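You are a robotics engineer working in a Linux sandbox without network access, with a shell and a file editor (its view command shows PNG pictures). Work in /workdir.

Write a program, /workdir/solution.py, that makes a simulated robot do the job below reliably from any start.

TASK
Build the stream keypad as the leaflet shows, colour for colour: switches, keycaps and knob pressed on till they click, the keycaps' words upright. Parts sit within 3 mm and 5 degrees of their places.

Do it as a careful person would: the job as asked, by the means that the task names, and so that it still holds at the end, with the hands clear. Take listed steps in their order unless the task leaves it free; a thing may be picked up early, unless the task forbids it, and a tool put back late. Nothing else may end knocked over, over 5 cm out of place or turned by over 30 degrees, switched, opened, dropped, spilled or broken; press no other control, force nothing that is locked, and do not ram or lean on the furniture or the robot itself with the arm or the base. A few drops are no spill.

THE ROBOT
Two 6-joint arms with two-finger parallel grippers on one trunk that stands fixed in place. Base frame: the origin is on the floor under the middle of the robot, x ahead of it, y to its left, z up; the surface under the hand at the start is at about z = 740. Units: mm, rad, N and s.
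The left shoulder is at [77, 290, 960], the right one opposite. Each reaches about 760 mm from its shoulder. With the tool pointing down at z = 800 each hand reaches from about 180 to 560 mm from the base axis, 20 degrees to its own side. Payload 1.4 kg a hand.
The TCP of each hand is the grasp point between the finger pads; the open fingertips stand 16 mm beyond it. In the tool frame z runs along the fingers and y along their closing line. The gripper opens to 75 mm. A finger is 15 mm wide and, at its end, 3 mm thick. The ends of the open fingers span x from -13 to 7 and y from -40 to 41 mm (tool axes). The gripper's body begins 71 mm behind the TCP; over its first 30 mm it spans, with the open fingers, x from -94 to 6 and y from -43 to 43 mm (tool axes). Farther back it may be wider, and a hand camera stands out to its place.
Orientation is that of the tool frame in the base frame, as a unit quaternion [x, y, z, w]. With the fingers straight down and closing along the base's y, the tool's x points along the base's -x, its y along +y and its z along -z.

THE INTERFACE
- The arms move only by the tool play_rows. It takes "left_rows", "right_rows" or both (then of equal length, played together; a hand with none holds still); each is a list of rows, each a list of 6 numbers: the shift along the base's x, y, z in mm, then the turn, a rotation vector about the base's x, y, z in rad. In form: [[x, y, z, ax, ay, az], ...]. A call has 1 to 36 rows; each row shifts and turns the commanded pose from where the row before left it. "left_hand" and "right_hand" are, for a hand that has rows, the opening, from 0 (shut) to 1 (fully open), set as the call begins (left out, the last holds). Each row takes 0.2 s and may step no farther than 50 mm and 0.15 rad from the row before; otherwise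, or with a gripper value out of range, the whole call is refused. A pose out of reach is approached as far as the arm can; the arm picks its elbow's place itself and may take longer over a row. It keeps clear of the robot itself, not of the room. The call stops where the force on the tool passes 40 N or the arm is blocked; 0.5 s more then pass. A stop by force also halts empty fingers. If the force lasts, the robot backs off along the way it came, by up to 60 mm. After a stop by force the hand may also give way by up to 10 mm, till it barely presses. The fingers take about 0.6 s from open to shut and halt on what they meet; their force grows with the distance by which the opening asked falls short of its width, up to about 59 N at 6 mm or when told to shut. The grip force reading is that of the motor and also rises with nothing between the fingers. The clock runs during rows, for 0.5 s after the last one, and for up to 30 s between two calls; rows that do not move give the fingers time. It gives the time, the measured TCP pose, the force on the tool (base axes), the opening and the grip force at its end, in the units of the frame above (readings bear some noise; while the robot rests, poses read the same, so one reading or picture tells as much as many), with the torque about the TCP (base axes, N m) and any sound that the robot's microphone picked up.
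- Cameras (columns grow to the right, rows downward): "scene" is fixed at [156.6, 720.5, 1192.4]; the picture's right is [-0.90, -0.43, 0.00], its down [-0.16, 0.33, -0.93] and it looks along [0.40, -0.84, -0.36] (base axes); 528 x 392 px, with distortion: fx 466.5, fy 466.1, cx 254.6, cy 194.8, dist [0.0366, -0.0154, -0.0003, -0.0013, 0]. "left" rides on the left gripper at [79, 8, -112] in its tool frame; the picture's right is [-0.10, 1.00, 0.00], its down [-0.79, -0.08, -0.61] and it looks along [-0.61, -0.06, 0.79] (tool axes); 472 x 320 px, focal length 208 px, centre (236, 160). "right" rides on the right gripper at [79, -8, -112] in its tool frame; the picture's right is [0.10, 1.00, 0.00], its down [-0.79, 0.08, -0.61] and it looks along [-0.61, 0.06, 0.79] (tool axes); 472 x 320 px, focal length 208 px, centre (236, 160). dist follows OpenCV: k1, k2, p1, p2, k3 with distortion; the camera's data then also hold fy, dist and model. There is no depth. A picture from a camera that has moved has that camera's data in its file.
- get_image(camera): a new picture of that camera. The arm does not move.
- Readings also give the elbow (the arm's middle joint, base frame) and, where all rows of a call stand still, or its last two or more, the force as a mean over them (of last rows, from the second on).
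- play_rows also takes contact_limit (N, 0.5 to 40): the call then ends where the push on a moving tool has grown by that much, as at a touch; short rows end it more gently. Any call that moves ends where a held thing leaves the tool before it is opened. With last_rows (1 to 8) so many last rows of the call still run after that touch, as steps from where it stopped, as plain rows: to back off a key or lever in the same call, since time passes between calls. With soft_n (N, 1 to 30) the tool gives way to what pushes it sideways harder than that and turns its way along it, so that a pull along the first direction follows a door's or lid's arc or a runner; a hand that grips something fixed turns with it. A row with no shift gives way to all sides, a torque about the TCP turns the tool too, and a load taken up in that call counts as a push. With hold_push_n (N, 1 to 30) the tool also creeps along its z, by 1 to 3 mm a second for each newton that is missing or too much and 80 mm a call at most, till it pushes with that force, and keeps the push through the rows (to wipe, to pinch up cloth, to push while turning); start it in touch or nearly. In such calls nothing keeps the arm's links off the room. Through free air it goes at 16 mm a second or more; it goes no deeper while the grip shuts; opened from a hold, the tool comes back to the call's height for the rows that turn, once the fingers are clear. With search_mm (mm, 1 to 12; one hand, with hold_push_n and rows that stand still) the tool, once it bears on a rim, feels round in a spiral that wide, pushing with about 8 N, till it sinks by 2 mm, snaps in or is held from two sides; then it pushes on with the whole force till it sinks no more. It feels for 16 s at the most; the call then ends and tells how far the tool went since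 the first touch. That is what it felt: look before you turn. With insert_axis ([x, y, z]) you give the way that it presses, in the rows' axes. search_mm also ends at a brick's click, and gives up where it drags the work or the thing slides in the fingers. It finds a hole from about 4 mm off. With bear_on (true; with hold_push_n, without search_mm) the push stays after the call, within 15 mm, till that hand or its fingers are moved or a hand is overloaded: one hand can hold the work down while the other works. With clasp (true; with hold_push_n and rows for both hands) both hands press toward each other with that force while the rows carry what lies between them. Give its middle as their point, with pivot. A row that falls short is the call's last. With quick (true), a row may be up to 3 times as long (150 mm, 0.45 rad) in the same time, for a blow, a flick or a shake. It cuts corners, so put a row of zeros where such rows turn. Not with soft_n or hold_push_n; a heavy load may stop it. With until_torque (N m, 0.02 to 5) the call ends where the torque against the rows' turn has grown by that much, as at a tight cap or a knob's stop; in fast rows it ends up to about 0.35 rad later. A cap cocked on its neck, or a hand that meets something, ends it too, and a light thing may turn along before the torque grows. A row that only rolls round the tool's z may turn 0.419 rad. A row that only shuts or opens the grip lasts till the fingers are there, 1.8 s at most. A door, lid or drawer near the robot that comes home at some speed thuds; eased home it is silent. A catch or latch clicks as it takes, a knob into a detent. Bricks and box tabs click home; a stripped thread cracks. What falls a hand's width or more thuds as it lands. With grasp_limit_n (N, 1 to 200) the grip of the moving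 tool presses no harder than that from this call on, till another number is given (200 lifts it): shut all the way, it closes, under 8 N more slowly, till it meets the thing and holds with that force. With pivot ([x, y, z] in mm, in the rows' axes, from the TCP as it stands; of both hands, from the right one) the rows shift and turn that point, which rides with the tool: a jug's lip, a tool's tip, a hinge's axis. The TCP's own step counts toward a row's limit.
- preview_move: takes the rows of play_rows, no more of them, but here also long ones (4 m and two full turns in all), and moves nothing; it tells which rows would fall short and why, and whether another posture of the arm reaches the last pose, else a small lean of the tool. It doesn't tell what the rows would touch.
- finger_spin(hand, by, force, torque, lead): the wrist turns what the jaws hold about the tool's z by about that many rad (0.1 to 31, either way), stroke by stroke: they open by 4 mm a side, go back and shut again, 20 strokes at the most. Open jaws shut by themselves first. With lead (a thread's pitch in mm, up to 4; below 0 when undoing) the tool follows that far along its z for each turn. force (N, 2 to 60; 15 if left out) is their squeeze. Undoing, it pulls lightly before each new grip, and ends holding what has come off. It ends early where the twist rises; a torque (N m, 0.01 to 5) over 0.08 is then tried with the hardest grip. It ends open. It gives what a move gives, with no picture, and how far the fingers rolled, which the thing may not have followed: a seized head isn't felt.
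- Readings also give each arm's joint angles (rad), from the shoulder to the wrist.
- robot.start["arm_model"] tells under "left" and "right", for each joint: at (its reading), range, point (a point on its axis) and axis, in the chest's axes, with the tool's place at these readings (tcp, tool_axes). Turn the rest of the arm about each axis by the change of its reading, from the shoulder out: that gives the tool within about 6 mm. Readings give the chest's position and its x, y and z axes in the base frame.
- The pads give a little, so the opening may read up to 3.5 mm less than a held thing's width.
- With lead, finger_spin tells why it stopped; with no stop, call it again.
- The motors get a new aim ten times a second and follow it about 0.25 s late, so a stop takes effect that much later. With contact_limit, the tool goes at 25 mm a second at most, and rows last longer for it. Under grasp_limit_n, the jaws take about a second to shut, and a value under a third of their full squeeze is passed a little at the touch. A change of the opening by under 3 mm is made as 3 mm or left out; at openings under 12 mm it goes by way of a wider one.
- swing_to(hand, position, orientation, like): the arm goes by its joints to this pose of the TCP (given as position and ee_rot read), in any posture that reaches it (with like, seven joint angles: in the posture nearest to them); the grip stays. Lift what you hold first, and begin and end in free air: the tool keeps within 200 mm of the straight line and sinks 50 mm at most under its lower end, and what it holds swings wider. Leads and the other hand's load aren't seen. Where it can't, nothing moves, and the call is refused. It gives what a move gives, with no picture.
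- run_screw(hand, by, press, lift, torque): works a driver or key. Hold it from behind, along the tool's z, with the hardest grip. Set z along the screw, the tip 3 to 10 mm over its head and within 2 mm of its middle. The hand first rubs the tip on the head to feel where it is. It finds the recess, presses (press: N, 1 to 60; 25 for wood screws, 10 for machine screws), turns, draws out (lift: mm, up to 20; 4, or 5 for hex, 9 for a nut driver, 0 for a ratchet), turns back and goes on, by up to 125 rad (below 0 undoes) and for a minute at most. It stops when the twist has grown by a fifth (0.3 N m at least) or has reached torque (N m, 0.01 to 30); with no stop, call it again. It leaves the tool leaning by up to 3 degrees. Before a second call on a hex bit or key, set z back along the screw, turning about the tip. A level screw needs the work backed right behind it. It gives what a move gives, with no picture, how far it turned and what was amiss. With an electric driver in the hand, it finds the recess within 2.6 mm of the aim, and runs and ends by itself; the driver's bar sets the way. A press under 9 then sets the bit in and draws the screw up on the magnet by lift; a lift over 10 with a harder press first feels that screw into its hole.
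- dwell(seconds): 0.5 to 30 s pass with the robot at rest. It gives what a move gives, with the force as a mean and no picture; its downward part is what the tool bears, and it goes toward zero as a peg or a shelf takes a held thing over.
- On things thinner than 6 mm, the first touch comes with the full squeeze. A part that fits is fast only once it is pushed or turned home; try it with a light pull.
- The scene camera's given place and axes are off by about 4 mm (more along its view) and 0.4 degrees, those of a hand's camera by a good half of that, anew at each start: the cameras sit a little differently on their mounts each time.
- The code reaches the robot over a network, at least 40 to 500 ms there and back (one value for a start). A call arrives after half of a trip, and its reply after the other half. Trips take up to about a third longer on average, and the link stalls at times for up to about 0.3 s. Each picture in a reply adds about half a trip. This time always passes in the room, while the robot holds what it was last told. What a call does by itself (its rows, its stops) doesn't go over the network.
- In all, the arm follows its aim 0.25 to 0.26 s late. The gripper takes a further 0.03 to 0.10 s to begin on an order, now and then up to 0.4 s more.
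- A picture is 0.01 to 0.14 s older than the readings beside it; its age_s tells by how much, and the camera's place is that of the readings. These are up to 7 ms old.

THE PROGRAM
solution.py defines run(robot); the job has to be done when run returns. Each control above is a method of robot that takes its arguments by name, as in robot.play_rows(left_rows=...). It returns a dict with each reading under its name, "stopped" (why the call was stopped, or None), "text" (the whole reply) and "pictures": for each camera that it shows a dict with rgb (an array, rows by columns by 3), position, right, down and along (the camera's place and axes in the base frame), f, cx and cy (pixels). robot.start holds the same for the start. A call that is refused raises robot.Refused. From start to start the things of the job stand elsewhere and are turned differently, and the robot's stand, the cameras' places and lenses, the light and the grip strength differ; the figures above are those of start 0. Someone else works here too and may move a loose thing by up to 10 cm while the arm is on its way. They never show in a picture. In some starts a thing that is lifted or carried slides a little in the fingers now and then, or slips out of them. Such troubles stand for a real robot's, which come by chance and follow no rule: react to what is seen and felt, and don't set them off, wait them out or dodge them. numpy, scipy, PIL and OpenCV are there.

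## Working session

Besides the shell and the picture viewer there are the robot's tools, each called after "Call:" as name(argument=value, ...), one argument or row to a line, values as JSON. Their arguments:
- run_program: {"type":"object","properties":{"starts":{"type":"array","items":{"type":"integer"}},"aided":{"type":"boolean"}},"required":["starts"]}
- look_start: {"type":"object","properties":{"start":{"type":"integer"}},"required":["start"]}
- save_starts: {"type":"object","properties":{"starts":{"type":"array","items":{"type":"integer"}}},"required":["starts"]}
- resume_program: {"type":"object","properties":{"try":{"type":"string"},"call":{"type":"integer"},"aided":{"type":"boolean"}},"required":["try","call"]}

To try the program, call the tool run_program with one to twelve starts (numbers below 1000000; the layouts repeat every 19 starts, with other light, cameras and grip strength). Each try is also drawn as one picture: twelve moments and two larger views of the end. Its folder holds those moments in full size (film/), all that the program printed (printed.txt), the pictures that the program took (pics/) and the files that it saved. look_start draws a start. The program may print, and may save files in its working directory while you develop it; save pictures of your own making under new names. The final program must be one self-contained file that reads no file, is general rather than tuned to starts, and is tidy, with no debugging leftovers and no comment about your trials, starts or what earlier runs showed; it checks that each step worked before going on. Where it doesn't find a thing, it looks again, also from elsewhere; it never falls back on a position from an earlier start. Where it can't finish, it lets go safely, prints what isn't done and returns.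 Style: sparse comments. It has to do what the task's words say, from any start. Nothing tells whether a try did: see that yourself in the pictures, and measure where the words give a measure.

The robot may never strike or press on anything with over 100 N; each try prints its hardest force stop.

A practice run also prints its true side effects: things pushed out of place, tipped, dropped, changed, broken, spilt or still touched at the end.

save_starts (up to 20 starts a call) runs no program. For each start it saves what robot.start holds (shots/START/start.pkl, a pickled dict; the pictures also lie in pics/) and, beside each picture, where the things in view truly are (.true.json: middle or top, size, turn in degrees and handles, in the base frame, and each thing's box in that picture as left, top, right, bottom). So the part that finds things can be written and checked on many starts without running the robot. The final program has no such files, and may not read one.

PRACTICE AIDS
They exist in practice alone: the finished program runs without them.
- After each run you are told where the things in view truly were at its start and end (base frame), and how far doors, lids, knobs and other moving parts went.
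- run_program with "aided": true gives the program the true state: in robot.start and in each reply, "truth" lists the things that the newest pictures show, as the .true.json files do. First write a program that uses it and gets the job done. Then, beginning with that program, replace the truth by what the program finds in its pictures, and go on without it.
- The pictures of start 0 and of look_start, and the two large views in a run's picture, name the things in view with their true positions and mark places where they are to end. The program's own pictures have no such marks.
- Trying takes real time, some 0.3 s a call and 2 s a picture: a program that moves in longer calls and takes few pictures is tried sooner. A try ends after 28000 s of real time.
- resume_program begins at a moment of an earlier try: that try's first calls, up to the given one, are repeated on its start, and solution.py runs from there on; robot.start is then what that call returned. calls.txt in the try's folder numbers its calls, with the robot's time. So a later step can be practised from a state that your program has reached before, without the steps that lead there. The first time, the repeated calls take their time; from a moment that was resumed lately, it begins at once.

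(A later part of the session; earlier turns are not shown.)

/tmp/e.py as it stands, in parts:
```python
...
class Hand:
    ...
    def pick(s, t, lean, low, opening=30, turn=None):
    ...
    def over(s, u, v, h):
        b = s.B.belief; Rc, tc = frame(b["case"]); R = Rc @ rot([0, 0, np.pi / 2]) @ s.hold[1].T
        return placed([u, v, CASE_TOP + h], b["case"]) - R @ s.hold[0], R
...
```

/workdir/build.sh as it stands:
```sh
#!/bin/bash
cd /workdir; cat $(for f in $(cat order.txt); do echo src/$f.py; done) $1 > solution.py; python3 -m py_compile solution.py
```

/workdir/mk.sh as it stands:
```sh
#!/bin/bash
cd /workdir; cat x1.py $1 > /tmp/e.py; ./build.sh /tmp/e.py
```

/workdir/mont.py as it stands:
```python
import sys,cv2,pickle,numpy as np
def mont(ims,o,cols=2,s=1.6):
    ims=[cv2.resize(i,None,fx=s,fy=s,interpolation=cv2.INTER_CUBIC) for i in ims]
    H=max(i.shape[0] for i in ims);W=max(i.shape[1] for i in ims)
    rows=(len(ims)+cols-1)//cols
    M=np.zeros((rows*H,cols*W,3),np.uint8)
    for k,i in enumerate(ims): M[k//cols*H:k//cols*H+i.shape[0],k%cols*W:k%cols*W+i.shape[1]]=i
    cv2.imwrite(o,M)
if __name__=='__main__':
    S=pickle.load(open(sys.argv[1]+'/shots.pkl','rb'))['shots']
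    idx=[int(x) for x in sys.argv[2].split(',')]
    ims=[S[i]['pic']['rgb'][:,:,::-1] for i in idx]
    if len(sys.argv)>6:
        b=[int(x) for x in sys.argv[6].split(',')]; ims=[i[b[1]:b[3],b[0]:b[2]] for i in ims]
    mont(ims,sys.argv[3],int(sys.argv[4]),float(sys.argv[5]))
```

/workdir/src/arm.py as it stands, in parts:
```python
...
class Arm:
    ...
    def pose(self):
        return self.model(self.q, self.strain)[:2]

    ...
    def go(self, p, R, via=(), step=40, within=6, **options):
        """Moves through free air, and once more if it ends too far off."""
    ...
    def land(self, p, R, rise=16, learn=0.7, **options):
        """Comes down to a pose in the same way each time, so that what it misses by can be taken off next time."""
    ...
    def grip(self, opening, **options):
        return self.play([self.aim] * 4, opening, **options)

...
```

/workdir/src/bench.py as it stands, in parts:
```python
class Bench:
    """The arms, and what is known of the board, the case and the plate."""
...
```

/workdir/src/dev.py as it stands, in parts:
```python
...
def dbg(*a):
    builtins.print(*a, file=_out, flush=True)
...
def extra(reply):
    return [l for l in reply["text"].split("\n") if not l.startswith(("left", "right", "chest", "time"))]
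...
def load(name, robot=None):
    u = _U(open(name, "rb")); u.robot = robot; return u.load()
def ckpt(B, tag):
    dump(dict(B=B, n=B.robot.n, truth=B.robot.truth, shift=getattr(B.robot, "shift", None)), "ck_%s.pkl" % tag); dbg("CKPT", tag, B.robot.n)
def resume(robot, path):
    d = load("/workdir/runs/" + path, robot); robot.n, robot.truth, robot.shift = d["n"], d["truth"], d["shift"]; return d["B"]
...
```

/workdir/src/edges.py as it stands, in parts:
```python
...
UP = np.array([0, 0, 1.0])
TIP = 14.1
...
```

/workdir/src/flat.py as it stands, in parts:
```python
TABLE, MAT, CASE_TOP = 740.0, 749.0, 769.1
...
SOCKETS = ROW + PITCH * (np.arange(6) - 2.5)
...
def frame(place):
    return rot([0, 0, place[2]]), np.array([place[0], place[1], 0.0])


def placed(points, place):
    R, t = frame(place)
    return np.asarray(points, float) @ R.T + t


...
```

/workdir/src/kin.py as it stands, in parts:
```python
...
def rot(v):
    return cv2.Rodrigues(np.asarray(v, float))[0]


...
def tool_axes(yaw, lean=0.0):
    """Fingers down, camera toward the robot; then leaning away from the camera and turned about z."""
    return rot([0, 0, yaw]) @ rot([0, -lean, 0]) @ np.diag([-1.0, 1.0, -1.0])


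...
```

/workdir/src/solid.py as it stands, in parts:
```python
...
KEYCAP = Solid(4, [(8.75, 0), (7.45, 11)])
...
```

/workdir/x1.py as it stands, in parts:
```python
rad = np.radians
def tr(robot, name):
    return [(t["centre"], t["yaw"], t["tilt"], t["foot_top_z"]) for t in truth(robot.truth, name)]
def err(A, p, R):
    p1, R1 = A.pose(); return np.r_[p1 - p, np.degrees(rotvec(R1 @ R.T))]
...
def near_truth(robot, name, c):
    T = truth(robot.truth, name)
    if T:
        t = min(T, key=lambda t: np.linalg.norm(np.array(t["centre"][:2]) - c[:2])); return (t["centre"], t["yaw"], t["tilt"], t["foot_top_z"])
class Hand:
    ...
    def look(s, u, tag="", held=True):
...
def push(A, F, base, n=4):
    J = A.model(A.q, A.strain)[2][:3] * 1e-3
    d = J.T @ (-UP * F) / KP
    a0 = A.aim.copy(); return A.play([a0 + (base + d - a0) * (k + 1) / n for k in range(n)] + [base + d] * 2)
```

```bash
cd /workdir && cat runs/020_start4/out.txt | grep -v "^right\|^chest"; cat runs/020_start4/printed.txt | tail -20
```

```text
in?      off [-0.34 -1.38  1.34] [-0.3 -0.   0.1] (178, 166) F [-1.8  0.6  3.9] w 14.2 ([527.0, 107.0, 778.0], -90.0, 0, [770.0, 786.0]) [] 
F3       off [-0.38 -1.39  1.26] [-0.3 -0.  -0.1] (178, 167) F [-2.2  0.1  6.9] w 14.2 ([527.0, 107.0, 778.0], -90.0, 0, [770.0, 786.0]) [] 
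F6       off [-0.35 -1.37  1.23] [-0.3 -0.1 -0.1] (178, 165) F [-1.3 -0.1 10.3] w 14.2 ([527.0, 107.0, 778.0], -90.0, 0, [770.0, 786.0]) [] 
F9       off [-0.35 -1.37  1.21] [-0.4 -0.1 -0.1] (178, 167) F [-4.3  1.2 12.6] w 14.2 ([527.0, 107.0, 778.0], -90.0, 0, [770.0, 786.0]) [] 
F12      off [-0.35 -1.37  1.14] [-0.3 -0.1 -0.1] (179, 166) F [-2.2  0.3 15.8] w 14.2 ([527.0, 107.0, 778.0], -90.0, 0, [770.0, 786.0]) [] 
F16      off [-0.39 -1.34  1.1 ] [-0.3 -0.2 -0.1] (179, 163) F [-2.   0.4 19.8] w 14.2 ([527.0, 107.0, 778.0], -90.0, 0, [769.0, 786.0]) [] 
F20      off [-0.36 -1.33  1.04] [-0.3 -0.2 -0.1] (179, 164) F [-0.8 -0.2 23.4] w 14.2 ([527.0, 107.0, 778.0], -90.0, 0, [769.0, 786.0]) [] 
F25      off [-1.41 -3.78 -3.93] [-1.1  0.   0. ] (170, 46) F [-2.7  0.3 27.2] w 14.2 ([527.0, 107.0, 778.0], -90.0, 0, [769.0, 786.0]) [] 
F30      off [1.1  0.98 4.1 ] [-0.1 -0.7 -0.1] (181, 10) F [-0.1  0.   5.4] w 14.2 ([527.0, 107.0, 778.0], -90.0, 0, [770.0, 786.0]) ['stops so far: 1', 'stopped in row 5 (left hand): the arm was blocked (hand on something outside); the commanded pose is now the measured one'] stopped in row 5 (left hand): the arm was blocked (hand on something outside); the commanded pose is now the measured one
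F0       off [-0.34 -0.18  2.19] [-0.3 -0.6 -0. ] (181, 14) F [-1.6 -0.4  7.6] w 14.2 ([527.0, 107.0, 778.0], -90.0, 0, [770.0, 786.0]) ['stops so far: 1'] 
open     off [-0.25  0.36 -1.75] [-6.1 -0.7 -0.5] (185, 161) F [-0.6 -0.4  6.7] w 22.2 ([527.0, 107.0, 777.0], -90.0, 0, [769.0, 786.0]) ['stops so far: 1'] 
up       off [-0.16  0.42 -2.83] [-7.2 -1.2 -1.1] (198, 167) F [ 0.3 -0.3 -1.1] w 22.2 ([527.0, 107.0, 777.0], -90.0, 0, [769.0, 786.0]) ['stops so far: 1'] 
CKPT s1 96
```

```bash
cd /workdir && cat lg.py pics.py; python3 lg.py 020_start4 0 25 | cut -c1-220; ls runs/020_start4/pics; grep -il "sound\|click\|heard" runs/*/calls.txt runs/*/printed.txt; tail -26 runs/020_start4/calls.txt | cut -c1-200
```

```text
import pickle,sys,glob,numpy as np
np.set_printoptions(precision=1,suppress=True,linewidth=200)
L=pickle.load(open(glob.glob(f'runs/{sys.argv[1]}*/log.pkl')[0],'rb'))['log']
a,b=int(sys.argv[2]),int(sys.argv[3])
for i,(n,kw,r) in list(enumerate(L))[a:b]:
    if n=='get_image':
        for c,p in r['pictures'].items(): print(i,'img',c,np.array(p['position']))
        continue
    for h in ('left','right'):
        if h+'_rows' in kw or kw.get('hand')==h:
            rows=np.array(kw.get(h+'_rows',np.zeros((1,6))))
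            print(i,h[0],len(rows),rows.sum(0)*[1,1,1,57,57,57],{k:v for k,v in kw.items() if 'rows' not in k},'->',r[h+'_position'],'F',r[h+'_force'],'w',r[h+'_gripper_width'],'t',r['time'],r['stopped'] or '',[l for l in r['text'].split('\n') if not l.startswith(('left','right','chest','time'))] or '')
import sys,glob,cv2
from mont import mont
r=sys.argv[1]; fs=sorted(glob.glob(f'runs/{r}*/pics/*.png')); sel=sys.argv[2].split(',')
ims=[]
for s in sel:
    f=[x for x in fs if x.split('/')[-1].startswith('%03d'%int(s))] if not s.startswith('-') else [fs[int(s)]]
    im=cv2.imread(f[0])
    if len(sys.argv)>5:
        b=[int(x) for x in sys.argv[5].split(',')]; im=im[b[1]:b[3],b[0]:b[2]]
    ims.append(im)
mont(ims,'v/a.png',int(sys.argv[3]),float(sys.argv[4]))
0 l 11 [-0.8  0.5 -9.1  0.2  0.4 -0. ] {} -> [522.3, 111.5, 789.1] F [-1.8, 0.6, 3.9] w 14.2 t 100.3  
1 img left [419.  120.6 879.5]
2 l 6 [ -8.1   3.  -11.    0.7   1.9  -0. ] {} -> [522.0, 111.6, 788.6] F [-3.9, 1.2, 6.7] w 14.2 t 102.3  
3 img left [418.8 121.1 879.2]
4 l 6 [ -8.3   3.1 -10.7   0.7   1.9  -0. ] {} -> [521.5, 111.8, 788.0] F [-2.0, 0.7, 10.3] w 14.2 t 104.2  
5 img left [418.6 121.3 878.9]
6 l 6 [ -8.6   3.2 -10.3   0.7   1.9  -0. ] {} -> [521.3, 112.0, 787.5] F [-5.1, 1.9, 11.9] w 14.2 t 106.2  
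7 img left [418.5 121.5 878.6]
8 l 6 [ -8.7   3.3 -10.    0.7   1.9  -0. ] {} -> [521.1, 112.2, 787.2] F [-1.8, 0.4, 16.6] w 14.2 t 108.1  
9 img left [418.3 121.6 878.3]
10 l 6 [-12.1   4.6 -12.7   1.    2.6  -0. ] {} -> [520.6, 112.5, 786.4] F [-1.4, 0.4, 19.2] w 14.2 t 110.0  
11 img left [418.4 121.7 877.6]
12 l 6 [-12.4   4.7 -12.1   1.    2.5  -0. ] {} -> [519.5, 112.9, 785.2] F [-0.7, 0.8, 24.0] w 14.2 t 112.0  
13 img left [417.7 122.  876.9]
14 l 6 [-16.    6.1 -14.2   1.2   3.2  -0. ] {} -> [516.6, 114.4, 779.5] F [-2.4, 1.2, 27.1] w 14.2 t 113.9  
15 img left [416.  122.9 872.9]
16 l 6 [-13.4   5.2 -13.4   1.    2.5   0. ] {} -> [521.7, 111.4, 788.2] F [-0.1, 0.0, 5.4] w 14.2 t 115.6 stopped in row 5 (left hand): the arm was blocked (hand on something outside); the commanded pose is now the meas
17 img left [419.3 120.8 880. ]
18 l 6 [ -3.2   4.6 -14.6   0.4   0.8  -0.2] {} -> [522.2, 111.9, 788.6] F [-3.6, -0.6, 7.3] w 14.2 t 117.6  ['stops so far: 1']
19 img left [419.4 121.7 879.2]
20 l 4 [0. 0. 0. 0. 0. 0.] {'left_hand': 0.29333333333333333} -> [522.8, 111.2, 788.7] F [-0.3, -1.8, 7.3] w 22.2 t 119.2  ['stops so far: 1']
21 img left [419.6 121.3 879.3]
22 l 5 [  6.4 -10.8  75.   -1.6  -2.8   0.4] {} -> [515.6, 111.5, 822.8] F [-0.4, 0.0, -1.7] w 22.2 t 121.0  ['stops so far: 1']
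23 l 3 [10.7  5.8  4.5 -0.2 -1.9  0.4] {} -> [520.7, 112.6, 826.9] F [0.3, -0.3, -1.1] w 22.2 t 122.2  ['stops so far: 1']
24 img left [418.6 122.6 918.3]
090_left.json
090_left.png
092_left.json
092_left.png
094_left.json
094_left.png
097_left.json
097_left.png
099_left.json
099_left.png
101_left.json
101_left.png
104_left.json
104_left.png
106_left.json
106_left.png
108_left.json
108_left.png
110_left.json
110_left.png
113_left.json
113_left.png
115_left.json
115_left.png
118_left.json
118_left.png
71 97.5 s get_image
72 100.3 s play_rows
73 100.4 s get_image
74 102.3 s play_rows
75 102.3 s get_image
76 104.2 s play_rows
77 104.3 s get_image
78 106.2 s play_rows
79 106.2 s get_image
80 108.1 s play_rows
81 108.1 s get_image
82 110.0 s play_rows
83 110.1 s get_image
84 112.0 s play_rows
85 112.0 s get_image
86 113.9 s play_rows
87 114.0 s get_image
88 115.6 s play_rows
89 115.8 s get_image
90 117.6 s play_rows
91 117.7 s get_image
92 119.2 s play_rows
93 119.3 s get_image
94 121.0 s play_rows
95 122.2 s play_rows
96 122.2 s get_image
```

```bash
cd /workdir && python3 pics.py 020 -13,-7,-6,-5,-4,-2 3 4 180,90,320,200
```

```text
(no output)
```

View /workdir/v/a.png

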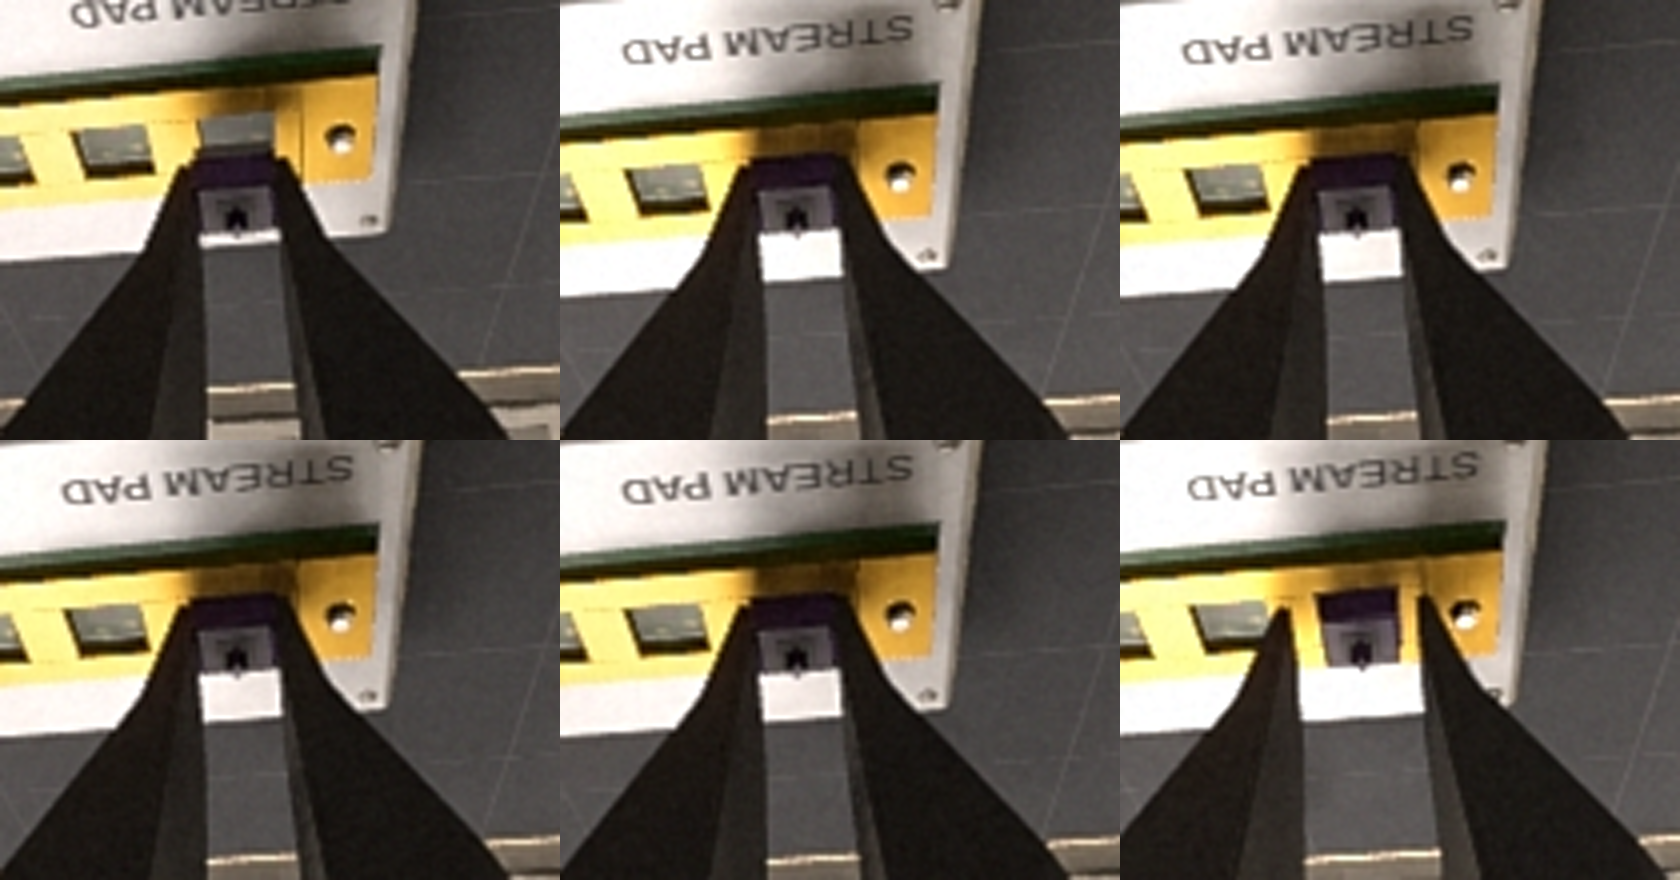

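```bash
cd /workdir && cat >> x1.py <<'EOF'
def press(B, A, H, u, top, lean=rad(17), Fs=(3, 6, 9, 12, 16, 20, 25, 30, 35)):
    Rc, tc = frame(B.belief["case"]); R = Rc @ rot([0, 0, np.pi / 2]) @ tool_axes(0, lean)
    tgt = lambda h: placed([u, -0.5, CASE_TOP + top + h], B.belief["case"]) - R @ [5.9, 0, TIP + 1]
    A.go(tgt(25), R, opening=0)
    for i in range(2): A.land(tgt(6), R); B.look(A)
    A.land(tgt(0), R, learn=0); base = A.aim.copy(); dbg("touch", err(A, tgt(0), R), A.force)
    for F in Fs:
        push(A, F, base); dbg("F", F, err(A, tgt(0), R), A.force, near_truth(B.robot, H.name, tgt(0)), extra(A.reply), A.reply["stopped"] or "")
        if extra(A.reply): dbg(A.reply["text"]); dbg([k for k in A.reply]); break
    push(A, 0, base); A.go(tgt(30), R, opening=40); B.look(A); dbg(near_truth(B.robot, H.name, tgt(0)))
EOF
cat > e12.py <<'EOF'
def main(robot):
    global extra
    e0 = extra; extra = lambda r: [l for l in e0(r) if not l.startswith("stops so far")]
    Bench.things = things
    B = resume(robot, "020_start4/ck_s1.pkl"); H = B.H; A = H.A; u = SOCKETS[0]
    press(B, A, H, u, 16.7)
    ckpt(B, "s2")
EOF
./mk.sh e12.py
```

```text
(no output)
```

Call:
resume_program(
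  try="020_start4",
  call=96,
  aided=true,
)

```text
start 4: the program ran to its end; ended at 151 s after 18 calls; force stops 0; side effects: none; picture: runs/021_start4/film.png
truly, at the start (base frame, mm): keypad case middle [527.0, 30.0, 766.0], turned -90.0 degrees; switch plate middle [617.0, 30.0, 759.0], turned -90.0 degrees; keypad switch middle [439.0, -204.0, 757.0], turned -138.0 degrees; stream keycap middle [267.0, 13.0, 745.0], turned -77.0 degrees; keypad switch middle [349.0, 193.0, 748.0], turned 176.0 degrees; stream keycap middle [367.0, -178.0, 754.0], turned -142.0 degrees; keypad switch middle [292.0, 58.0, 748.0], turned 21.0 degrees; stream keycap middle [383.0, 257.0, 754.0], turned 34.0 degrees; keypad switch middle [271.0, -122.0, 748.0], turned -12.0 degrees; stream keycap middle [377.0, -222.0, 754.0], turned -45.0 degrees; keypad switch middle [484.0, 234.0, 757.0], turned -130.0 degrees; stream keycap middle [306.0, 131.0, 745.0], turned 69.0 degrees; keypad switch middle [309.0, -56.0, 748.0], turned -164.0 degrees; stream keycap middle [262.0, 151.0, 745.0], turned 0.0 degrees; volume knob middle [482.0, -189.0, 757.0], turned -52.0 degrees; keypad work board middle [522.0, 30.0, 748.0], turned -90.0 degrees
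truly, at the end (base frame, mm): keypad case middle [527.0, 30.0, 766.0], turned -90.0 degrees; switch plate middle [527.0, 47.0, 771.0], turned -90.0 degrees; keypad switch middle [439.0, -204.0, 757.0], turned -139.0 degrees; stream keycap middle [267.0, 13.0, 745.0], turned -77.0 degrees; keypad switch middle [349.0, 193.0, 748.0], turned 176.0 degrees; stream keycap middle [367.0, -178.0, 754.0], turned -142.0 degrees; keypad switch middle [292.0, 58.0, 748.0], turned 21.0 degrees; stream keycap middle [383.0, 257.0, 754.0], turned 34.0 degrees; keypad switch middle [271.0, -122.0, 748.0], turned -12.0 degrees; stream keycap middle [377.0, -222.0, 754.0], turned -45.0 degrees; keypad switch middle [527.0, 107.0, 777.0], turned -90.0 degrees; stream keycap middle [306.0, 131.0, 745.0], turned 69.0 degrees; keypad switch middle [309.0, -56.0, 748.0], turned -164.0 degrees; stream keycap middle [262.0, 151.0, 745.0], turned 0.0 degrees; volume knob middle [482.0, -189.0, 757.0], turned -52.0 degrees; keypad work board middle [522.0, 30.0, 748.0], turned -90.0 degrees
```

```bash
cd /workdir && cat runs/021_start4/out.txt | grep -v "^right\|^chest"; cat runs/021_start4/printed.txt | tail -20
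```

```text
touch [ 0.12 -0.26  0.27 -0.28 -0.12  0.17] [ 0.1 -0.4  2.9]
F 3 [-0.23  0.13 -0.45 -0.22 -0.05  0.14] [-1.33  0.1   5.42] ([527.0, 107.0, 777.0], -90.0, 0, [769.0, 786.0]) [] 
F 6 [-0.43  0.06 -1.01 -0.31  0.02  0.13] [ 0.14 -0.61 10.66] ([527.0, 107.0, 777.0], -90.0, 0, [769.0, 786.0]) [] 
F 9 [-0.69  0.54 -1.84 -0.22  0.13  0.05] [-1.34  0.23 12.25] ([527.0, 107.0, 777.0], -90.0, 0, [769.0, 785.0]) [] 
F 12 [-0.88  0.46 -2.35 -0.2   0.18  0.03] [-0.87  0.   15.36] ([527.0, 107.0, 777.0], -90.0, 0, [769.0, 785.0]) [] 
F 16 [-1.19  0.76 -2.84 -0.16  0.25  0.05] [-0.21 -0.67 20.75] ([527.0, 107.0, 777.0], -90.0, 0, [769.0, 785.0]) [] 
F 20 [-1.41  0.9  -3.61 -0.05  0.62  0.06] [-3.05  0.63 23.63] ([527.0, 107.0, 777.0], -90.0, 0, [769.0, 785.0]) [] 
F 25 [ -4.59   2.49 -10.45   0.34   1.54   0.09] [-1.97  0.57 27.43] ([527.0, 107.0, 777.0], -90.0, 0, [769.0, 785.0]) [] 
F 30 [ 0.12 -0.6  -0.47 -0.35  0.33  0.1 ] [0.  0.2 5.8] ([527.0, 107.0, 777.0], -90.0, 0, [769.0, 786.0]) ['stopped in row 5 (left hand): the arm was blocked (hand on something outside); the commanded pose is now the measured one'] stopped in row 5 (left hand): the arm was blocked (hand on something outside); the commanded pose is now the measured one
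time: 147.8
left_position: [527.4, 110.8, 800.1]
left_ee_rot: [-0.004, 0.993, -0.017, 0.119]
left_force: [0.0, 0.2, 5.8]
left_ft_torque: [0.01, -0.06, 0.02]
left_gripper_width: 0.0
left_gripper_force: 40.3
left_joint angles: [0.372, 1.004, 0.0, 1.04, 0.864, 1.627, 0.374]
left_elbow: [286.0, 211.9, 1102.2]
left joints allow a turn about the tool's z of: [2.443, -1.571]
stops so far: 2
stopped in row 5 (left hand): the arm was blocked (hand on something outside); the commanded pose is now the measured one
['stopped', 'text', 'time', 'left_position', 'left_ee_rot', 'left_force', 'left_ft_torque', 'left_gripper_width', 'left_gripper_force', 'left_joint angles', 'left_elbow', 'right_position', 'right_ee_rot', 'right_force', 'right_ft_torque', 'right_gripper_width', 'right_gripper_force', 'right_joint angles', 'right_elbow', "left joints allow a turn about the tool's z of", 'chest position', 'chest axes', 'stops so far', 'stopped in row 5 (left hand)', 'truth', 'pictures']
([527.0, 107.0, 777.0], -90.0, 0, [769.0, 786.0])
CKPT s2 114
```

```bash
cd /workdir && python3 - <<'EOF'
import pickle,glob,collections
c=collections.Counter()
for f in sorted(glob.glob('runs/*/log.pkl')):
    try: L=pickle.load(open(f,'rb'))['log']
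    except Exception as e: continue
    for n,kw,r in L:
        for l in r['text'].split('\n'):
            c[l.split(':')[0][:70]]+=1
for k,v in c.items(): print(v,k)
EOF
ls runs/021_start4 runs/021_start4/film; cat runs/021_start4/printed.txt
```

```text
863 time
863 left_position
863 left_ee_rot
863 left_force
863 left_ft_torque
863 left_gripper_width
863 left_gripper_force
863 left_joint angles
863 left_elbow
863 right_position
863 right_ee_rot
863 right_force
863 right_ft_torque
863 right_gripper_width
863 right_gripper_force
863 right_joint angles
863 right_elbow
343 left joints allow a turn about the tool's z of
863 chest position
863 chest axes
520 right joints allow a turn about the tool's z of
387 taken
255 left_mean force
255 right_mean force
115 stops so far
1 stopped in row 10 (right hand)
3 stopped in row 5 (left hand)
1 the left tool went since the first touch
1 stopped in row 1 (left hand)
runs/021_start4:
calls.txt
ck_s2.pkl
film
film.png
log.pkl
out.txt
pics
printed.txt
solution.py

runs/021_start4/film:
00_97s.png
01_104s.png
02_104s.png
03_110s.png
04_118s.png
05_125s.png
06_125s.png
07_134s.png
08_141s.png
09_150s.png
10_150s.png
11_151s.png
```

View /workdir/runs/021_start4/film.png

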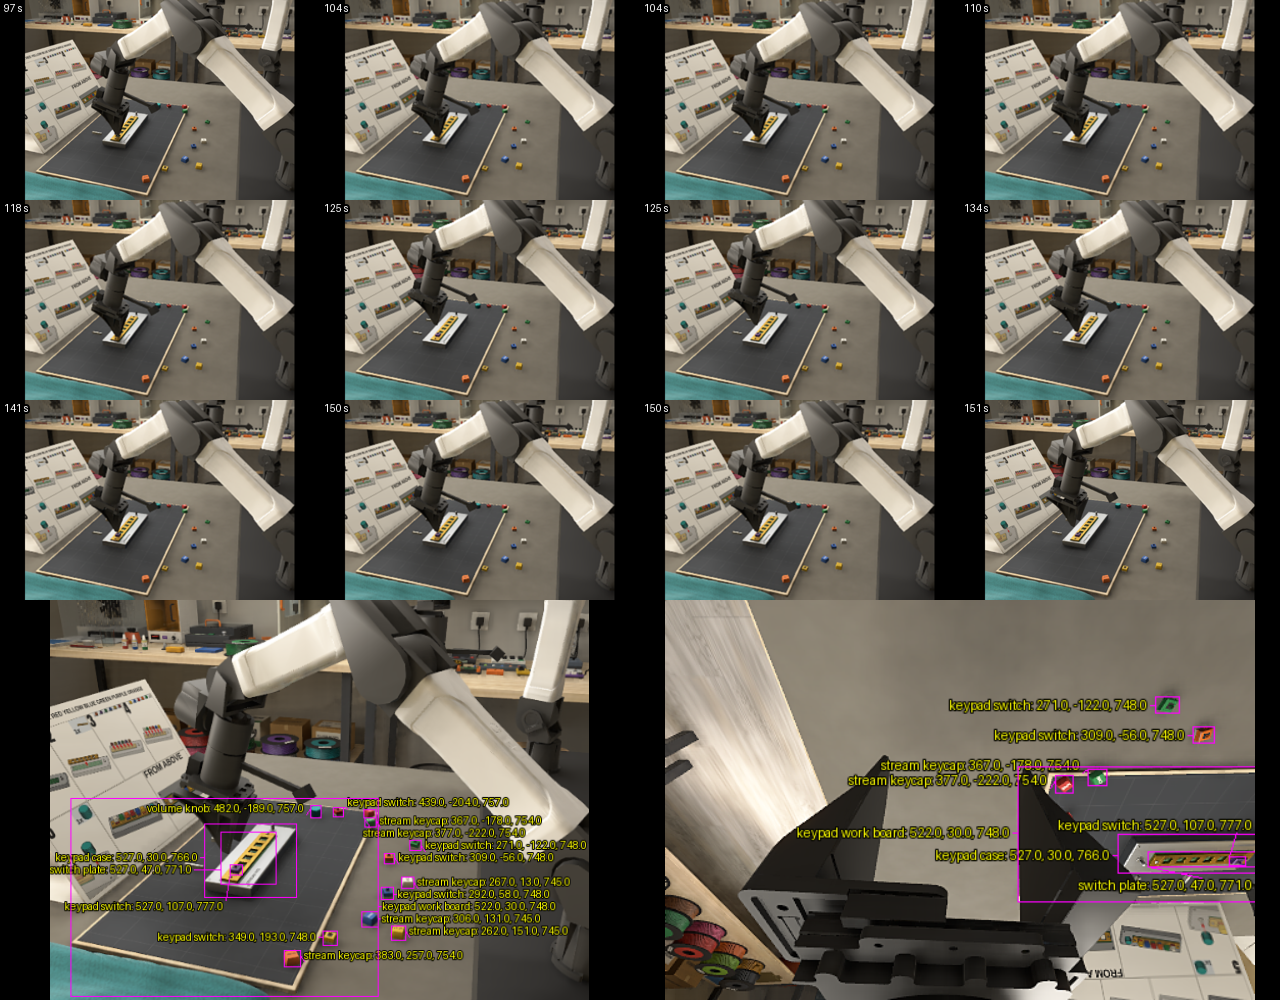

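```bash
cd /workdir && cat >> x1.py <<'EOF'
def pull(B, A, H, u, low, lean=rad(17), Fs=(-2, -4, -6, -9, -12), opening=22):
    Rc, tc = frame(B.belief["case"]); R = Rc @ rot([0, 0, np.pi / 2]) @ tool_axes(0, lean)
    tgt = lambda h: placed([u, 0, CASE_TOP + low + 5.9 * np.sin(lean) + h], B.belief["case"]) - R[:, 2] * TIP
    A.go(tgt(35), R, opening=opening)
    for i in range(2): A.land(tgt(14), R); B.look(A)
    A.land(tgt(0), R, learn=0); dbg("at", err(A, tgt(0), R), A.force); A.grip(0); base = A.aim.copy(); dbg(A.width, A.force)
    for F in Fs:
        push(A, F, base); B.look(A); dbg("F", F, err(A, tgt(0), R), A.force, A.width, near_truth(B.robot, H.name, tgt(0)), tr(B.robot, "switch plate"), tr(B.robot, "keypad case"), extra(A.reply), A.reply["stopped"] or "")
        if err(A, tgt(0), R)[2] > 8: break
_e0 = extra
extra = lambda r: [l for l in _e0(r) if not l.startswith("stops so far")]
EOF
cat > e12.py <<'EOF'
def main(robot):
    Bench.things = things
    B = resume(robot, "021_start4/ck_s2.pkl" if robot.start["time"] > 140 else "020_start4/ck_s1.pkl"); H = B.H; A = H.A; u = SOCKETS[0]
    pull(B, A, H, u, 7.5)
EOF
./mk.sh e12.py
```

```text
(no output)
```

Call:
resume_program(
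  try="021_start4",
  call=114,
  aided=true,
)

```text
start 4: the program ran to its end; ended at 172 s after 17 calls; force stops 0; side effects: keypad switch4 is still touched; picture: runs/022_start4/film.png
truly, at the start (base frame, mm): keypad case middle [527.0, 30.0, 766.0], turned -90.0 degrees; switch plate middle [617.0, 30.0, 759.0], turned -90.0 degrees; keypad switch middle [439.0, -204.0, 757.0], turned -138.0 degrees; stream keycap middle [267.0, 13.0, 745.0], turned -77.0 degrees; keypad switch middle [349.0, 193.0, 748.0], turned 176.0 degrees; stream keycap middle [367.0, -178.0, 754.0], turned -142.0 degrees; keypad switch middle [292.0, 58.0, 748.0], turned 21.0 degrees; stream keycap middle [383.0, 257.0, 754.0], turned 34.0 degrees; keypad switch middle [271.0, -122.0, 748.0], turned -12.0 degrees; stream keycap middle [377.0, -222.0, 754.0], turned -45.0 degrees; keypad switch middle [484.0, 234.0, 757.0], turned -130.0 degrees; stream keycap middle [306.0, 131.0, 745.0], turned 69.0 degrees; keypad switch middle [309.0, -56.0, 748.0], turned -164.0 degrees; stream keycap middle [262.0, 151.0, 745.0], turned 0.0 degrees; volume knob middle [482.0, -189.0, 757.0], turned -52.0 degrees; keypad work board middle [522.0, 30.0, 748.0], turned -90.0 degrees
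truly, at the end (base frame, mm): keypad case middle [527.0, 30.0, 766.0], turned -90.0 degrees; switch plate middle [528.0, 47.0, 771.0], turned -90.0 degrees; keypad switch middle [439.0, -204.0, 757.0], turned -139.0 degrees; stream keycap middle [267.0, 13.0, 745.0], turned -77.0 degrees; keypad switch middle [349.0, 193.0, 748.0], turned 176.0 degrees; stream keycap middle [367.0, -178.0, 754.0], turned -142.0 degrees; keypad switch middle [292.0, 58.0, 748.0], turned 21.0 degrees; stream keycap middle [383.0, 257.0, 754.0], turned 34.0 degrees; keypad switch middle [271.0, -122.0, 748.0], turned -12.0 degrees; stream keycap middle [377.0, -222.0, 754.0], turned -45.0 degrees; keypad switch middle [528.0, 106.0, 780.0], turned -90.0 degrees; stream keycap middle [306.0, 131.0, 745.0], turned 69.0 degrees; keypad switch middle [309.0, -56.0, 748.0], turned -164.0 degrees; stream keycap middle [262.0, 151.0, 745.0], turned 0.0 degrees; volume knob middle [482.0, -189.0, 757.0], turned -52.0 degrees; keypad work board middle [522.0, 30.0, 748.0], turned -90.0 degrees
```

```bash
cd /workdir && cat runs/022_start4/out.txt | grep -v "^right\|^chest"; cat runs/022_start4/printed.txt | tail -20
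```

```text
at [ 0.97  0.01 -0.45 -0.    0.07  0.17] [-0.3  0.1  0.8]
13.0 [-1.37 -0.04  4.22]
F -2 [ 1.18  0.02 -0.22 -0.06 -0.01 -0.12] [ 0.34 -0.65  3.56] 13.0 ([528.0, 107.0, 777.0], -90.0, 0, [769.0, 786.0]) [([527.0, 47.0, 771.0], -90.0, 0, [769.0, 774.0])] [([527.0, 30.0, 766.0], -90.0, 0, [749.0, 783.0])] [] 
F -4 [ 1.33 -0.02 -0.25 -0.11 -0.09 -0.13] [ 2.51 -1.68  1.6 ] 13.0 ([528.0, 107.0, 777.0], -90.0, 0, [769.0, 786.0]) [([527.0, 47.0, 771.0], -90.0, 0, [769.0, 774.0])] [([527.0, 30.0, 766.0], -90.0, 0, [749.0, 783.0])] [] 
F -6 [ 1.36 -0.   -0.25 -0.13 -0.08 -0.12] [ 0.55 -0.62 -0.82] 13.0 ([528.0, 107.0, 777.0], -90.0, 0, [769.0, 786.0]) [([528.0, 47.0, 771.0], -90.0, 0, [769.0, 774.0])] [([527.0, 30.0, 766.0], -90.0, 0, [749.0, 783.0])] [] 
F -9 [ 1.38  0.06 -0.11 -0.18 -0.07 -0.14] [ 0.99 -0.72 -1.94] 13.0 ([528.0, 107.0, 777.0], -90.0, 0, [769.0, 786.0]) [([528.0, 47.0, 771.0], -90.0, 0, [769.0, 774.0])] [([527.0, 30.0, 766.0], -90.0, 0, [749.0, 783.0])] [] 
F -12 [ 1.38 -0.15  2.65 -0.34 -0.19 -0.16] [ 0.56 -0.97 -2.54] 13.0 ([528.0, 106.0, 780.0], -90.0, 0, [772.0, 789.0]) [([528.0, 47.0, 771.0], -90.0, 0, [769.0, 774.0])] [([527.0, 30.0, 766.0], -90.0, 0, [749.0, 783.0])] [] 
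```

```bash
cd /workdir && cat > e12.py <<'EOF'
def main(robot):
    Bench.things = things
    B = resume(robot, "021_start4/ck_s2.pkl"); H = B.H; A = H.A; u = SOCKETS[0]; lean = rad(23)
    pull(B, A, H, u, 7.5, lean=lean, Fs=())
    v = B.look(A); Rc, tc = frame(B.belief["case"])
    H.hold = [v.R.T @ (placed([u, 0, CASE_TOP], B.belief["case"]) - v.p), v.R.T @ Rc @ rot([0, 0, np.pi / 2])]; dbg(H.hold[0])
    A.go(*H.over(u, 0, 30)); B.filled = []; u = SOCKETS[4]
    A.go(*H.over(u, 0, 30)); H.look(u, "above")
    for i in range(3): A.land(*H.over(u, 0, 9)); H.look(u, "hover")
    for i in range(4):
        A.land(*H.over(u, 0, 0), learn=0, rise=20); H.look(u, "in?")
        if H.world[0][2] < CASE_TOP + 2.5: break
    ckpt(B, "in4")
    base = A.aim.copy()
    for F in (3, 6, 9, 12, 16, 20):
        push(A, F, base); H.look(u, "F%d" % F)
        if extra(A.reply): break
    push(A, 0, base); A.grip(22); H.look(u, "open", held=False)
    p, R = A.pose(); A.go(p + 40 * UP, R); B.filled = [4]
    press(B, A, H, u, 16.7, lean=lean, Fs=(3, 6, 9, 12, 16, 20, 25))
    ckpt(B, "s3")
    pull(B, A, H, u, 7.5, lean=lean)
EOF
./mk.sh e12.py
```

```text
(no output)
```

Call:
resume_program(
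  try="021_start4",
  call=114,
  aided=true,
)

```text
start 4: the program ran to its end; ended at 248 s after 70 calls; force stops 0; side effects: keypad switch4 is still touched; picture: runs/023_start4/film.png
truly, at the start (base frame, mm): keypad case middle [527.0, 30.0, 766.0], turned -90.0 degrees; switch plate middle [617.0, 30.0, 759.0], turned -90.0 degrees; keypad switch middle [439.0, -204.0, 757.0], turned -138.0 degrees; stream keycap middle [267.0, 13.0, 745.0], turned -77.0 degrees; keypad switch middle [349.0, 193.0, 748.0], turned 176.0 degrees; stream keycap middle [367.0, -178.0, 754.0], turned -142.0 degrees; keypad switch middle [292.0, 58.0, 748.0], turned 21.0 degrees; stream keycap middle [383.0, 257.0, 754.0], turned 34.0 degrees; keypad switch middle [271.0, -122.0, 748.0], turned -12.0 degrees; stream keycap middle [377.0, -222.0, 754.0], turned -45.0 degrees; keypad switch middle [484.0, 234.0, 757.0], turned -130.0 degrees; stream keycap middle [306.0, 131.0, 745.0], turned 69.0 degrees; keypad switch middle [309.0, -56.0, 748.0], turned -164.0 degrees; stream keycap middle [262.0, 151.0, 745.0], turned 0.0 degrees; volume knob middle [482.0, -189.0, 757.0], turned -52.0 degrees; keypad work board middle [522.0, 30.0, 748.0], turned -90.0 degrees
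truly, at the end (base frame, mm): keypad case middle [528.0, 30.0, 766.0], turned -90.0 degrees; switch plate middle [528.0, 47.0, 772.0], turned -90.0 degrees; keypad switch middle [439.0, -204.0, 757.0], turned -139.0 degrees; stream keycap middle [267.0, 13.0, 745.0], turned -77.0 degrees; keypad switch middle [349.0, 193.0, 748.0], turned 176.0 degrees; stream keycap middle [367.0, -178.0, 754.0], turned -142.0 degrees; keypad switch middle [292.0, 58.0, 748.0], turned 21.0 degrees; stream keycap middle [383.0, 257.0, 754.0], turned 34.0 degrees; keypad switch middle [271.0, -122.0, 748.0], turned -12.0 degrees; stream keycap middle [377.0, -222.0, 754.0], turned -45.0 degrees; keypad switch middle [528.0, 11.0, 778.0], turned -90.0 degrees; stream keycap middle [306.0, 131.0, 745.0], turned 69.0 degrees; keypad switch middle [309.0, -56.0, 748.0], turned -164.0 degrees; stream keycap middle [262.0, 151.0, 745.0], turned 0.0 degrees; volume knob middle [482.0, -189.0, 757.0], turned -52.0 degrees; keypad work board middle [522.0, 30.0, 748.0], turned -90.0 degrees
```

```bash
cd /workdir && cat runs/023_start4/out.txt | grep -v "^right\|^chest" | cut -c1-250; cat runs/023_start4/printed.txt | tail -20
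```

```text
at [ 0.03  0.23 -0.68 -0.02  0.04 -0.08] [-0.4 -1.2  1.8]
13.2 [-0.36 -0.47  3.57]
[ 3.96 -0.11 22.7 ]
above    off [-1.28 -2.3  27.48] [-0.4 -0.2  0.4] (202, 171) F [-5.7  4.3 -0.7] w 13.2 ([525.0, 13.0, 804.0], -90.0, 1, [796.0, 813.0]) [] 
hover    off [ 0.65 -1.57  7.21] [-0.4  0.  -0.2] (194, 168) F [-0.6 -0.5  1.8] w 13.2 ([526.0, 11.0, 785.0], -90.0, 1, [776.0, 793.0]) [] 
hover    off [ 0.43 -1.23  9.14] [-0.  -0.   0.1] (194, 170) F [-1.2  0.7  1. ] w 13.2 ([526.0, 11.0, 786.0], -90.0, 1, [778.0, 795.0]) [] 
hover    off [ 1.09  1.12 11.07] [ 0.2 -0.2  0.1] (200, 172) F [-0.2  0.   2.2] w 13.2 ([529.0, 10.0, 788.0], -90.0, 1, [780.0, 797.0]) [] 
in?      off [-0.44  0.26  4.04] [-0.1 -0.2 -0.1] (194, 173) F [ 0.2 -1.2  4.2] w 13.2 ([528.0, 12.0, 781.0], -90.0, 1, [773.0, 790.0]) [] 
in?      off [-0.14 -0.04  3.58] [ 0.  -0.2 -0.2] (193, 173) F [-0.5 -1.1  3.1] w 13.2 ([527.0, 11.0, 781.0], -90.0, 1, [773.0, 790.0]) [] 
in?      off [-0.07 -0.05  3.55] [-0.1 -0.2 -0.2] (193, 176) F [-0.7  0.   3.4] w 13.2 ([527.0, 11.0, 781.0], -90.0, 1, [773.0, 789.0]) [] 
in?      off [ 0.02 -0.09  1.2 ] [ 0.   0.1 -0.1] (192, 171) F [ 0.1 -0.4  3.5] w 13.2 ([527.0, 11.0, 779.0], -90.0, 1, [770.0, 787.0]) [] 
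CKPT in4 139
F3       off [ 0.11 -0.02  1.04] [ 0.   0.1 -0.3] (192, 174) F [-1.2 -0.2  7.1] w 13.2 ([527.0, 11.0, 778.0], -90.0, 1, [770.0, 787.0]) [] 
F6       off [0.14 0.02 0.96] [ 0.   0.  -0.3] (192, 174) F [-2.2  0.4 10.5] w 13.2 ([528.0, 11.0, 778.0], -90.0, 1, [770.0, 787.0]) [] 
F9       off [0.12 0.01 0.88] [ 0.  -0.  -0.4] (192, 175) F [-2.2  0.3 13.3] w 13.2 ([528.0, 11.0, 778.0], -90.0, 1, [770.0, 787.0]) [] 
F12      off [ 0.22 -0.47 -0.02] [-0.1 -0.1 -0.4] (191, 172) F [-1.3 -0.5 16.7] w 13.2 ([527.0, 11.0, 777.0], -90.0, 1, [769.0, 786.0]) ['heard: snap'] 
open     off [ 0.26 -0.05 -0.79] [-1.2 -1.3 -1.5] (189, 169) F [-2.5  0.9  2.7] w 22.0 ([527.0, 11.0, 777.0], -90.0, 0, [769.0, 786.0]) [] 
touch [-1.88  0.96 -0.68  0.24  0.64 -0.15] [-0.9  0.8  5.7]
F 3 [-2.27  1.15 -1.19  0.24  0.77 -0.28] [-0.69 -0.38  7.53] ([527.0, 11.0, 777.0], -90.0, 0, [769.0, 786.0]) [] 
F 6 [-2.58  1.54 -1.68  0.39  0.81 -0.26] [-2.22  0.24 10.13] ([527.0, 11.0, 777.0], -90.0, 0, [769.0, 786.0]) [] 
F 9 [-3.02  1.37 -2.3   0.36  0.96 -0.3 ] [-3.66  1.52 12.58] ([527.0, 11.0, 777.0], -90.0, 0, [769.0, 786.0]) [] 
F 12 [-3.19  1.39 -2.86  0.37  1.17 -0.32] [-2.82  0.75 15.76] ([527.0, 11.0, 777.0], -90.0, 0, [769.0, 786.0]) [] 
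F 16 [-3.64  1.68 -3.75  0.57  1.24 -0.42] [-3.66  1.38 20.52] ([527.0, 11.0, 777.0], -90.0, 0, [769.0, 786.0]) [] 
F 20 [-4.36  1.84 -4.61  0.7   1.65 -0.46] [-4.45  1.15 23.97] ([527.0, 11.0, 777.0], -90.0, 0, [769.0, 786.0]) [] 
F 25 [-2.72  0.24 -1.12  0.33  1.21 -0.4 ] [-2.44  0.6  27.33] ([527.0, 11.0, 777.0], -90.0, 0, [769.0, 786.0]) ['stopped in row 6 (left hand): the arm was blocked (hand on something outside); the commanded pose is now the measured one'] stopped in r
time: 223.1
left_position: [523.3, 17.1, 799.4]
left_ee_rot: [0.002, 0.987, -0.009, 0.162]
left_force: [0.1, -0.8, 4.9]
left_mean force: [-2.44, 0.6, 27.33]
left_ft_torque: [0.01, -0.1, 0.04]
left_gripper_width: 0.0
left_gripper_force: 41.6
left_joint angles: [0.555, 1.141, 0.0, 0.782, 0.93, 1.723, 0.527]
left_elbow: [281.0, 162.9, 1070.0]
left joints allow a turn about the tool's z of: [2.618, -1.571]
stops so far: 3
stopped in row 6 (left hand): the arm was blocked (hand on something outside); the commanded pose is now the measured one
['stopped', 'text', 'time', 'left_position', 'left_ee_rot', 'left_force', 'left_mean force', 'left_ft_torque', 'left_gripper_width', 'left_gripper_force', 'left_joint angles', 'left_elbow', 'right_position', 'right_ee_rot', 'right_force', 'right_mean
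([527.0, 11.0, 777.0], -90.0, 0, [769.0, 786.0])
CKPT s3 167
at [ 0.05 -0.16 -0.62  0.07 -0.04  0.01] [-1.4  0.2  2.2]
14.2 [-2.63  0.67  2.99]
F -2 [-0.49 -0.05 -1.15  0.02  0.11 -0.17] [-4.88  2.26  1.52] 14.2 ([527.0, 11.0, 777.0], -90.0, 0, [769.0, 786.0]) [([528.0, 47.0, 771.0], -90.0, 0, [769.0, 774.0])] [([527.0, 30.0, 766.0], -90.0, 0, [749.0, 783.0])] [] 
F -4 [-0.64  0.01 -1.17  0.05  0.06 -0.45] [ 0.69 -1.51  0.95] 14.2 ([527.0, 11.0, 777.0], -91.0, 0, [769.0, 786.0]) [([528.0, 47.0, 771.0], -90.0, 0, [769.0, 774.0])] [([527.0, 30.0, 766.0], -90.0, 0, [749.0, 783.0])] [] 
F -6 [-0.67 -0.03 -1.24  0.01  0.1  -0.47] [ 0.2  -0.63 -0.61] 14.2 ([527.0, 11.0, 777.0], -90.0, 0, [769.0, 786.0]) [([528.0, 47.0, 771.0], -90.0, 0, [769.0, 774.0])] [([527.0, 30.0, 766.0], -90.0, 0, [749.0, 783.0])] [] 
F -9 [-0.7  -0.02 -1.16  0.03  0.17 -0.69] [-5.3   2.3  -4.23] 14.2 ([527.0, 11.0, 777.0], -90.0, 0, [769.0, 786.0]) [([528.0, 47.0, 771.0], -90.0, 0, [769.0, 774.0])] [([527.0, 30.0, 766.0], -90.0, 0, [749.0, 783.0])] [] 
F -12 [-0.09 -0.01 -1.07 -0.13  0.03 -0.66] [ 0.94 -1.23 -6.55] 14.2 ([528.0, 11.0, 778.0], -90.0, 0, [769.0, 786.0]) [([528.0, 47.0, 772.0], -90.0, 0, [769.0, 774.0])] [([528.0, 30.0, 766.0], -90.0, 0, [749.0, 783.0])] [] 
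```

```bash
cd /workdir && cat > e13.py <<'EOF'
def main(robot):
    Bench.things = things
    B = resume(robot, "023_start4/ck_s3.pkl"); A = B.H.A; u = SOCKETS[4]; lean = rad(20)
    H = B.H = Hand(B, A, KEYCAP, "stream keycap")
    H.pick(dict(centre=[306, 131, 745], yaw=69, foot_top_z=[740]), lean, 3.0)
    assert A.width > 10
    p, R = A.pose(); A.go(np.r_[p[:2], 840], R); A.go(*H.over(u, 0, 45)); H.look(u, "above")
    for i in range(3): A.land(*H.over(u, 0, 21)); H.look(u, "hover")
    ckpt(B, "cap")
    for du, dv in ((0, 3), (0, 2), (0, 1), (0, 0), (0, -1), (0, -2), (0, -3), (3, 0), (2, 0), (1, 0), (0, 0), (-1, 0), (-2, 0)):
        A.land(*H.over(u + du, dv, 9), learn=0, rise=20); H.look(u, "%d,%d" % (du, dv))
EOF
./mk.sh e13.py
```

```text
(no output)
```

Call:
resume_program(
  try="023_start4",
  call=167,
  aided=true,
)

```text
start 4: the program ran to its end; ended at 297 s after 47 calls; force stops 0; side effects: keypad switch4 is still touched; picture: runs/024_start4/film.png
truly, at the start (base frame, mm): keypad case middle [527.0, 30.0, 766.0], turned -90.0 degrees; switch plate middle [617.0, 30.0, 759.0], turned -90.0 degrees; keypad switch middle [439.0, -204.0, 757.0], turned -138.0 degrees; stream keycap middle [267.0, 13.0, 745.0], turned -77.0 degrees; keypad switch middle [349.0, 193.0, 748.0], turned 176.0 degrees; stream keycap middle [367.0, -178.0, 754.0], turned -142.0 degrees; keypad switch middle [292.0, 58.0, 748.0], turned 21.0 degrees; stream keycap middle [383.0, 257.0, 754.0], turned 34.0 degrees; keypad switch middle [271.0, -122.0, 748.0], turned -12.0 degrees; stream keycap middle [377.0, -222.0, 754.0], turned -45.0 degrees; keypad switch middle [484.0, 234.0, 757.0], turned -130.0 degrees; stream keycap middle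 [306.0, 131.0, 745.0], turned 69.0 degrees; keypad switch middle [309.0, -56.0, 748.0], turned -164.0 degrees; stream keycap middle [262.0, 151.0, 745.0], turned 0.0 degrees; volume knob middle [482.0, -189.0, 757.0], turned -52.0 degrees; keypad work board middle [522.0, 30.0, 748.0], turned -90.0 degrees
truly, at the end (base frame, mm): keypad case middle [527.0, 30.0, 766.0], turned -90.0 degrees; switch plate middle [528.0, 47.0, 771.0], turned -90.0 degrees; keypad switch middle [439.0, -204.0, 757.0], turned -139.0 degrees; stream keycap middle [267.0, 13.0, 745.0], turned -77.0 degrees; keypad switch middle [349.0, 193.0, 748.0], turned 176.0 degrees; stream keycap middle [367.0, -178.0, 754.0], turned -142.0 degrees; keypad switch middle [292.0, 58.0, 748.0], turned 21.0 degrees; stream keycap middle [383.0, 257.0, 754.0], turned 34.0 degrees; keypad switch middle [271.0, -122.0, 748.0], turned -12.0 degrees; stream keycap middle [377.0, -222.0, 754.0], turned -45.0 degrees; keypad switch middle [528.0, 11.0, 777.0], turned -91.0 degrees; stream keycap middle [321.0, 143.0, 745.0], turned -147.0 degrees; keypad switch middle [309.0, -56.0, 748.0], turned -164.0 degrees; stream keycap middle [262.0, 151.0, 745.0], turned 0.0 degrees; volume knob middle [482.0, -189.0, 757.0], turned -52.0 degrees; keypad work board middle [522.0, 30.0, 748.0], turned -90.0 degrees
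```

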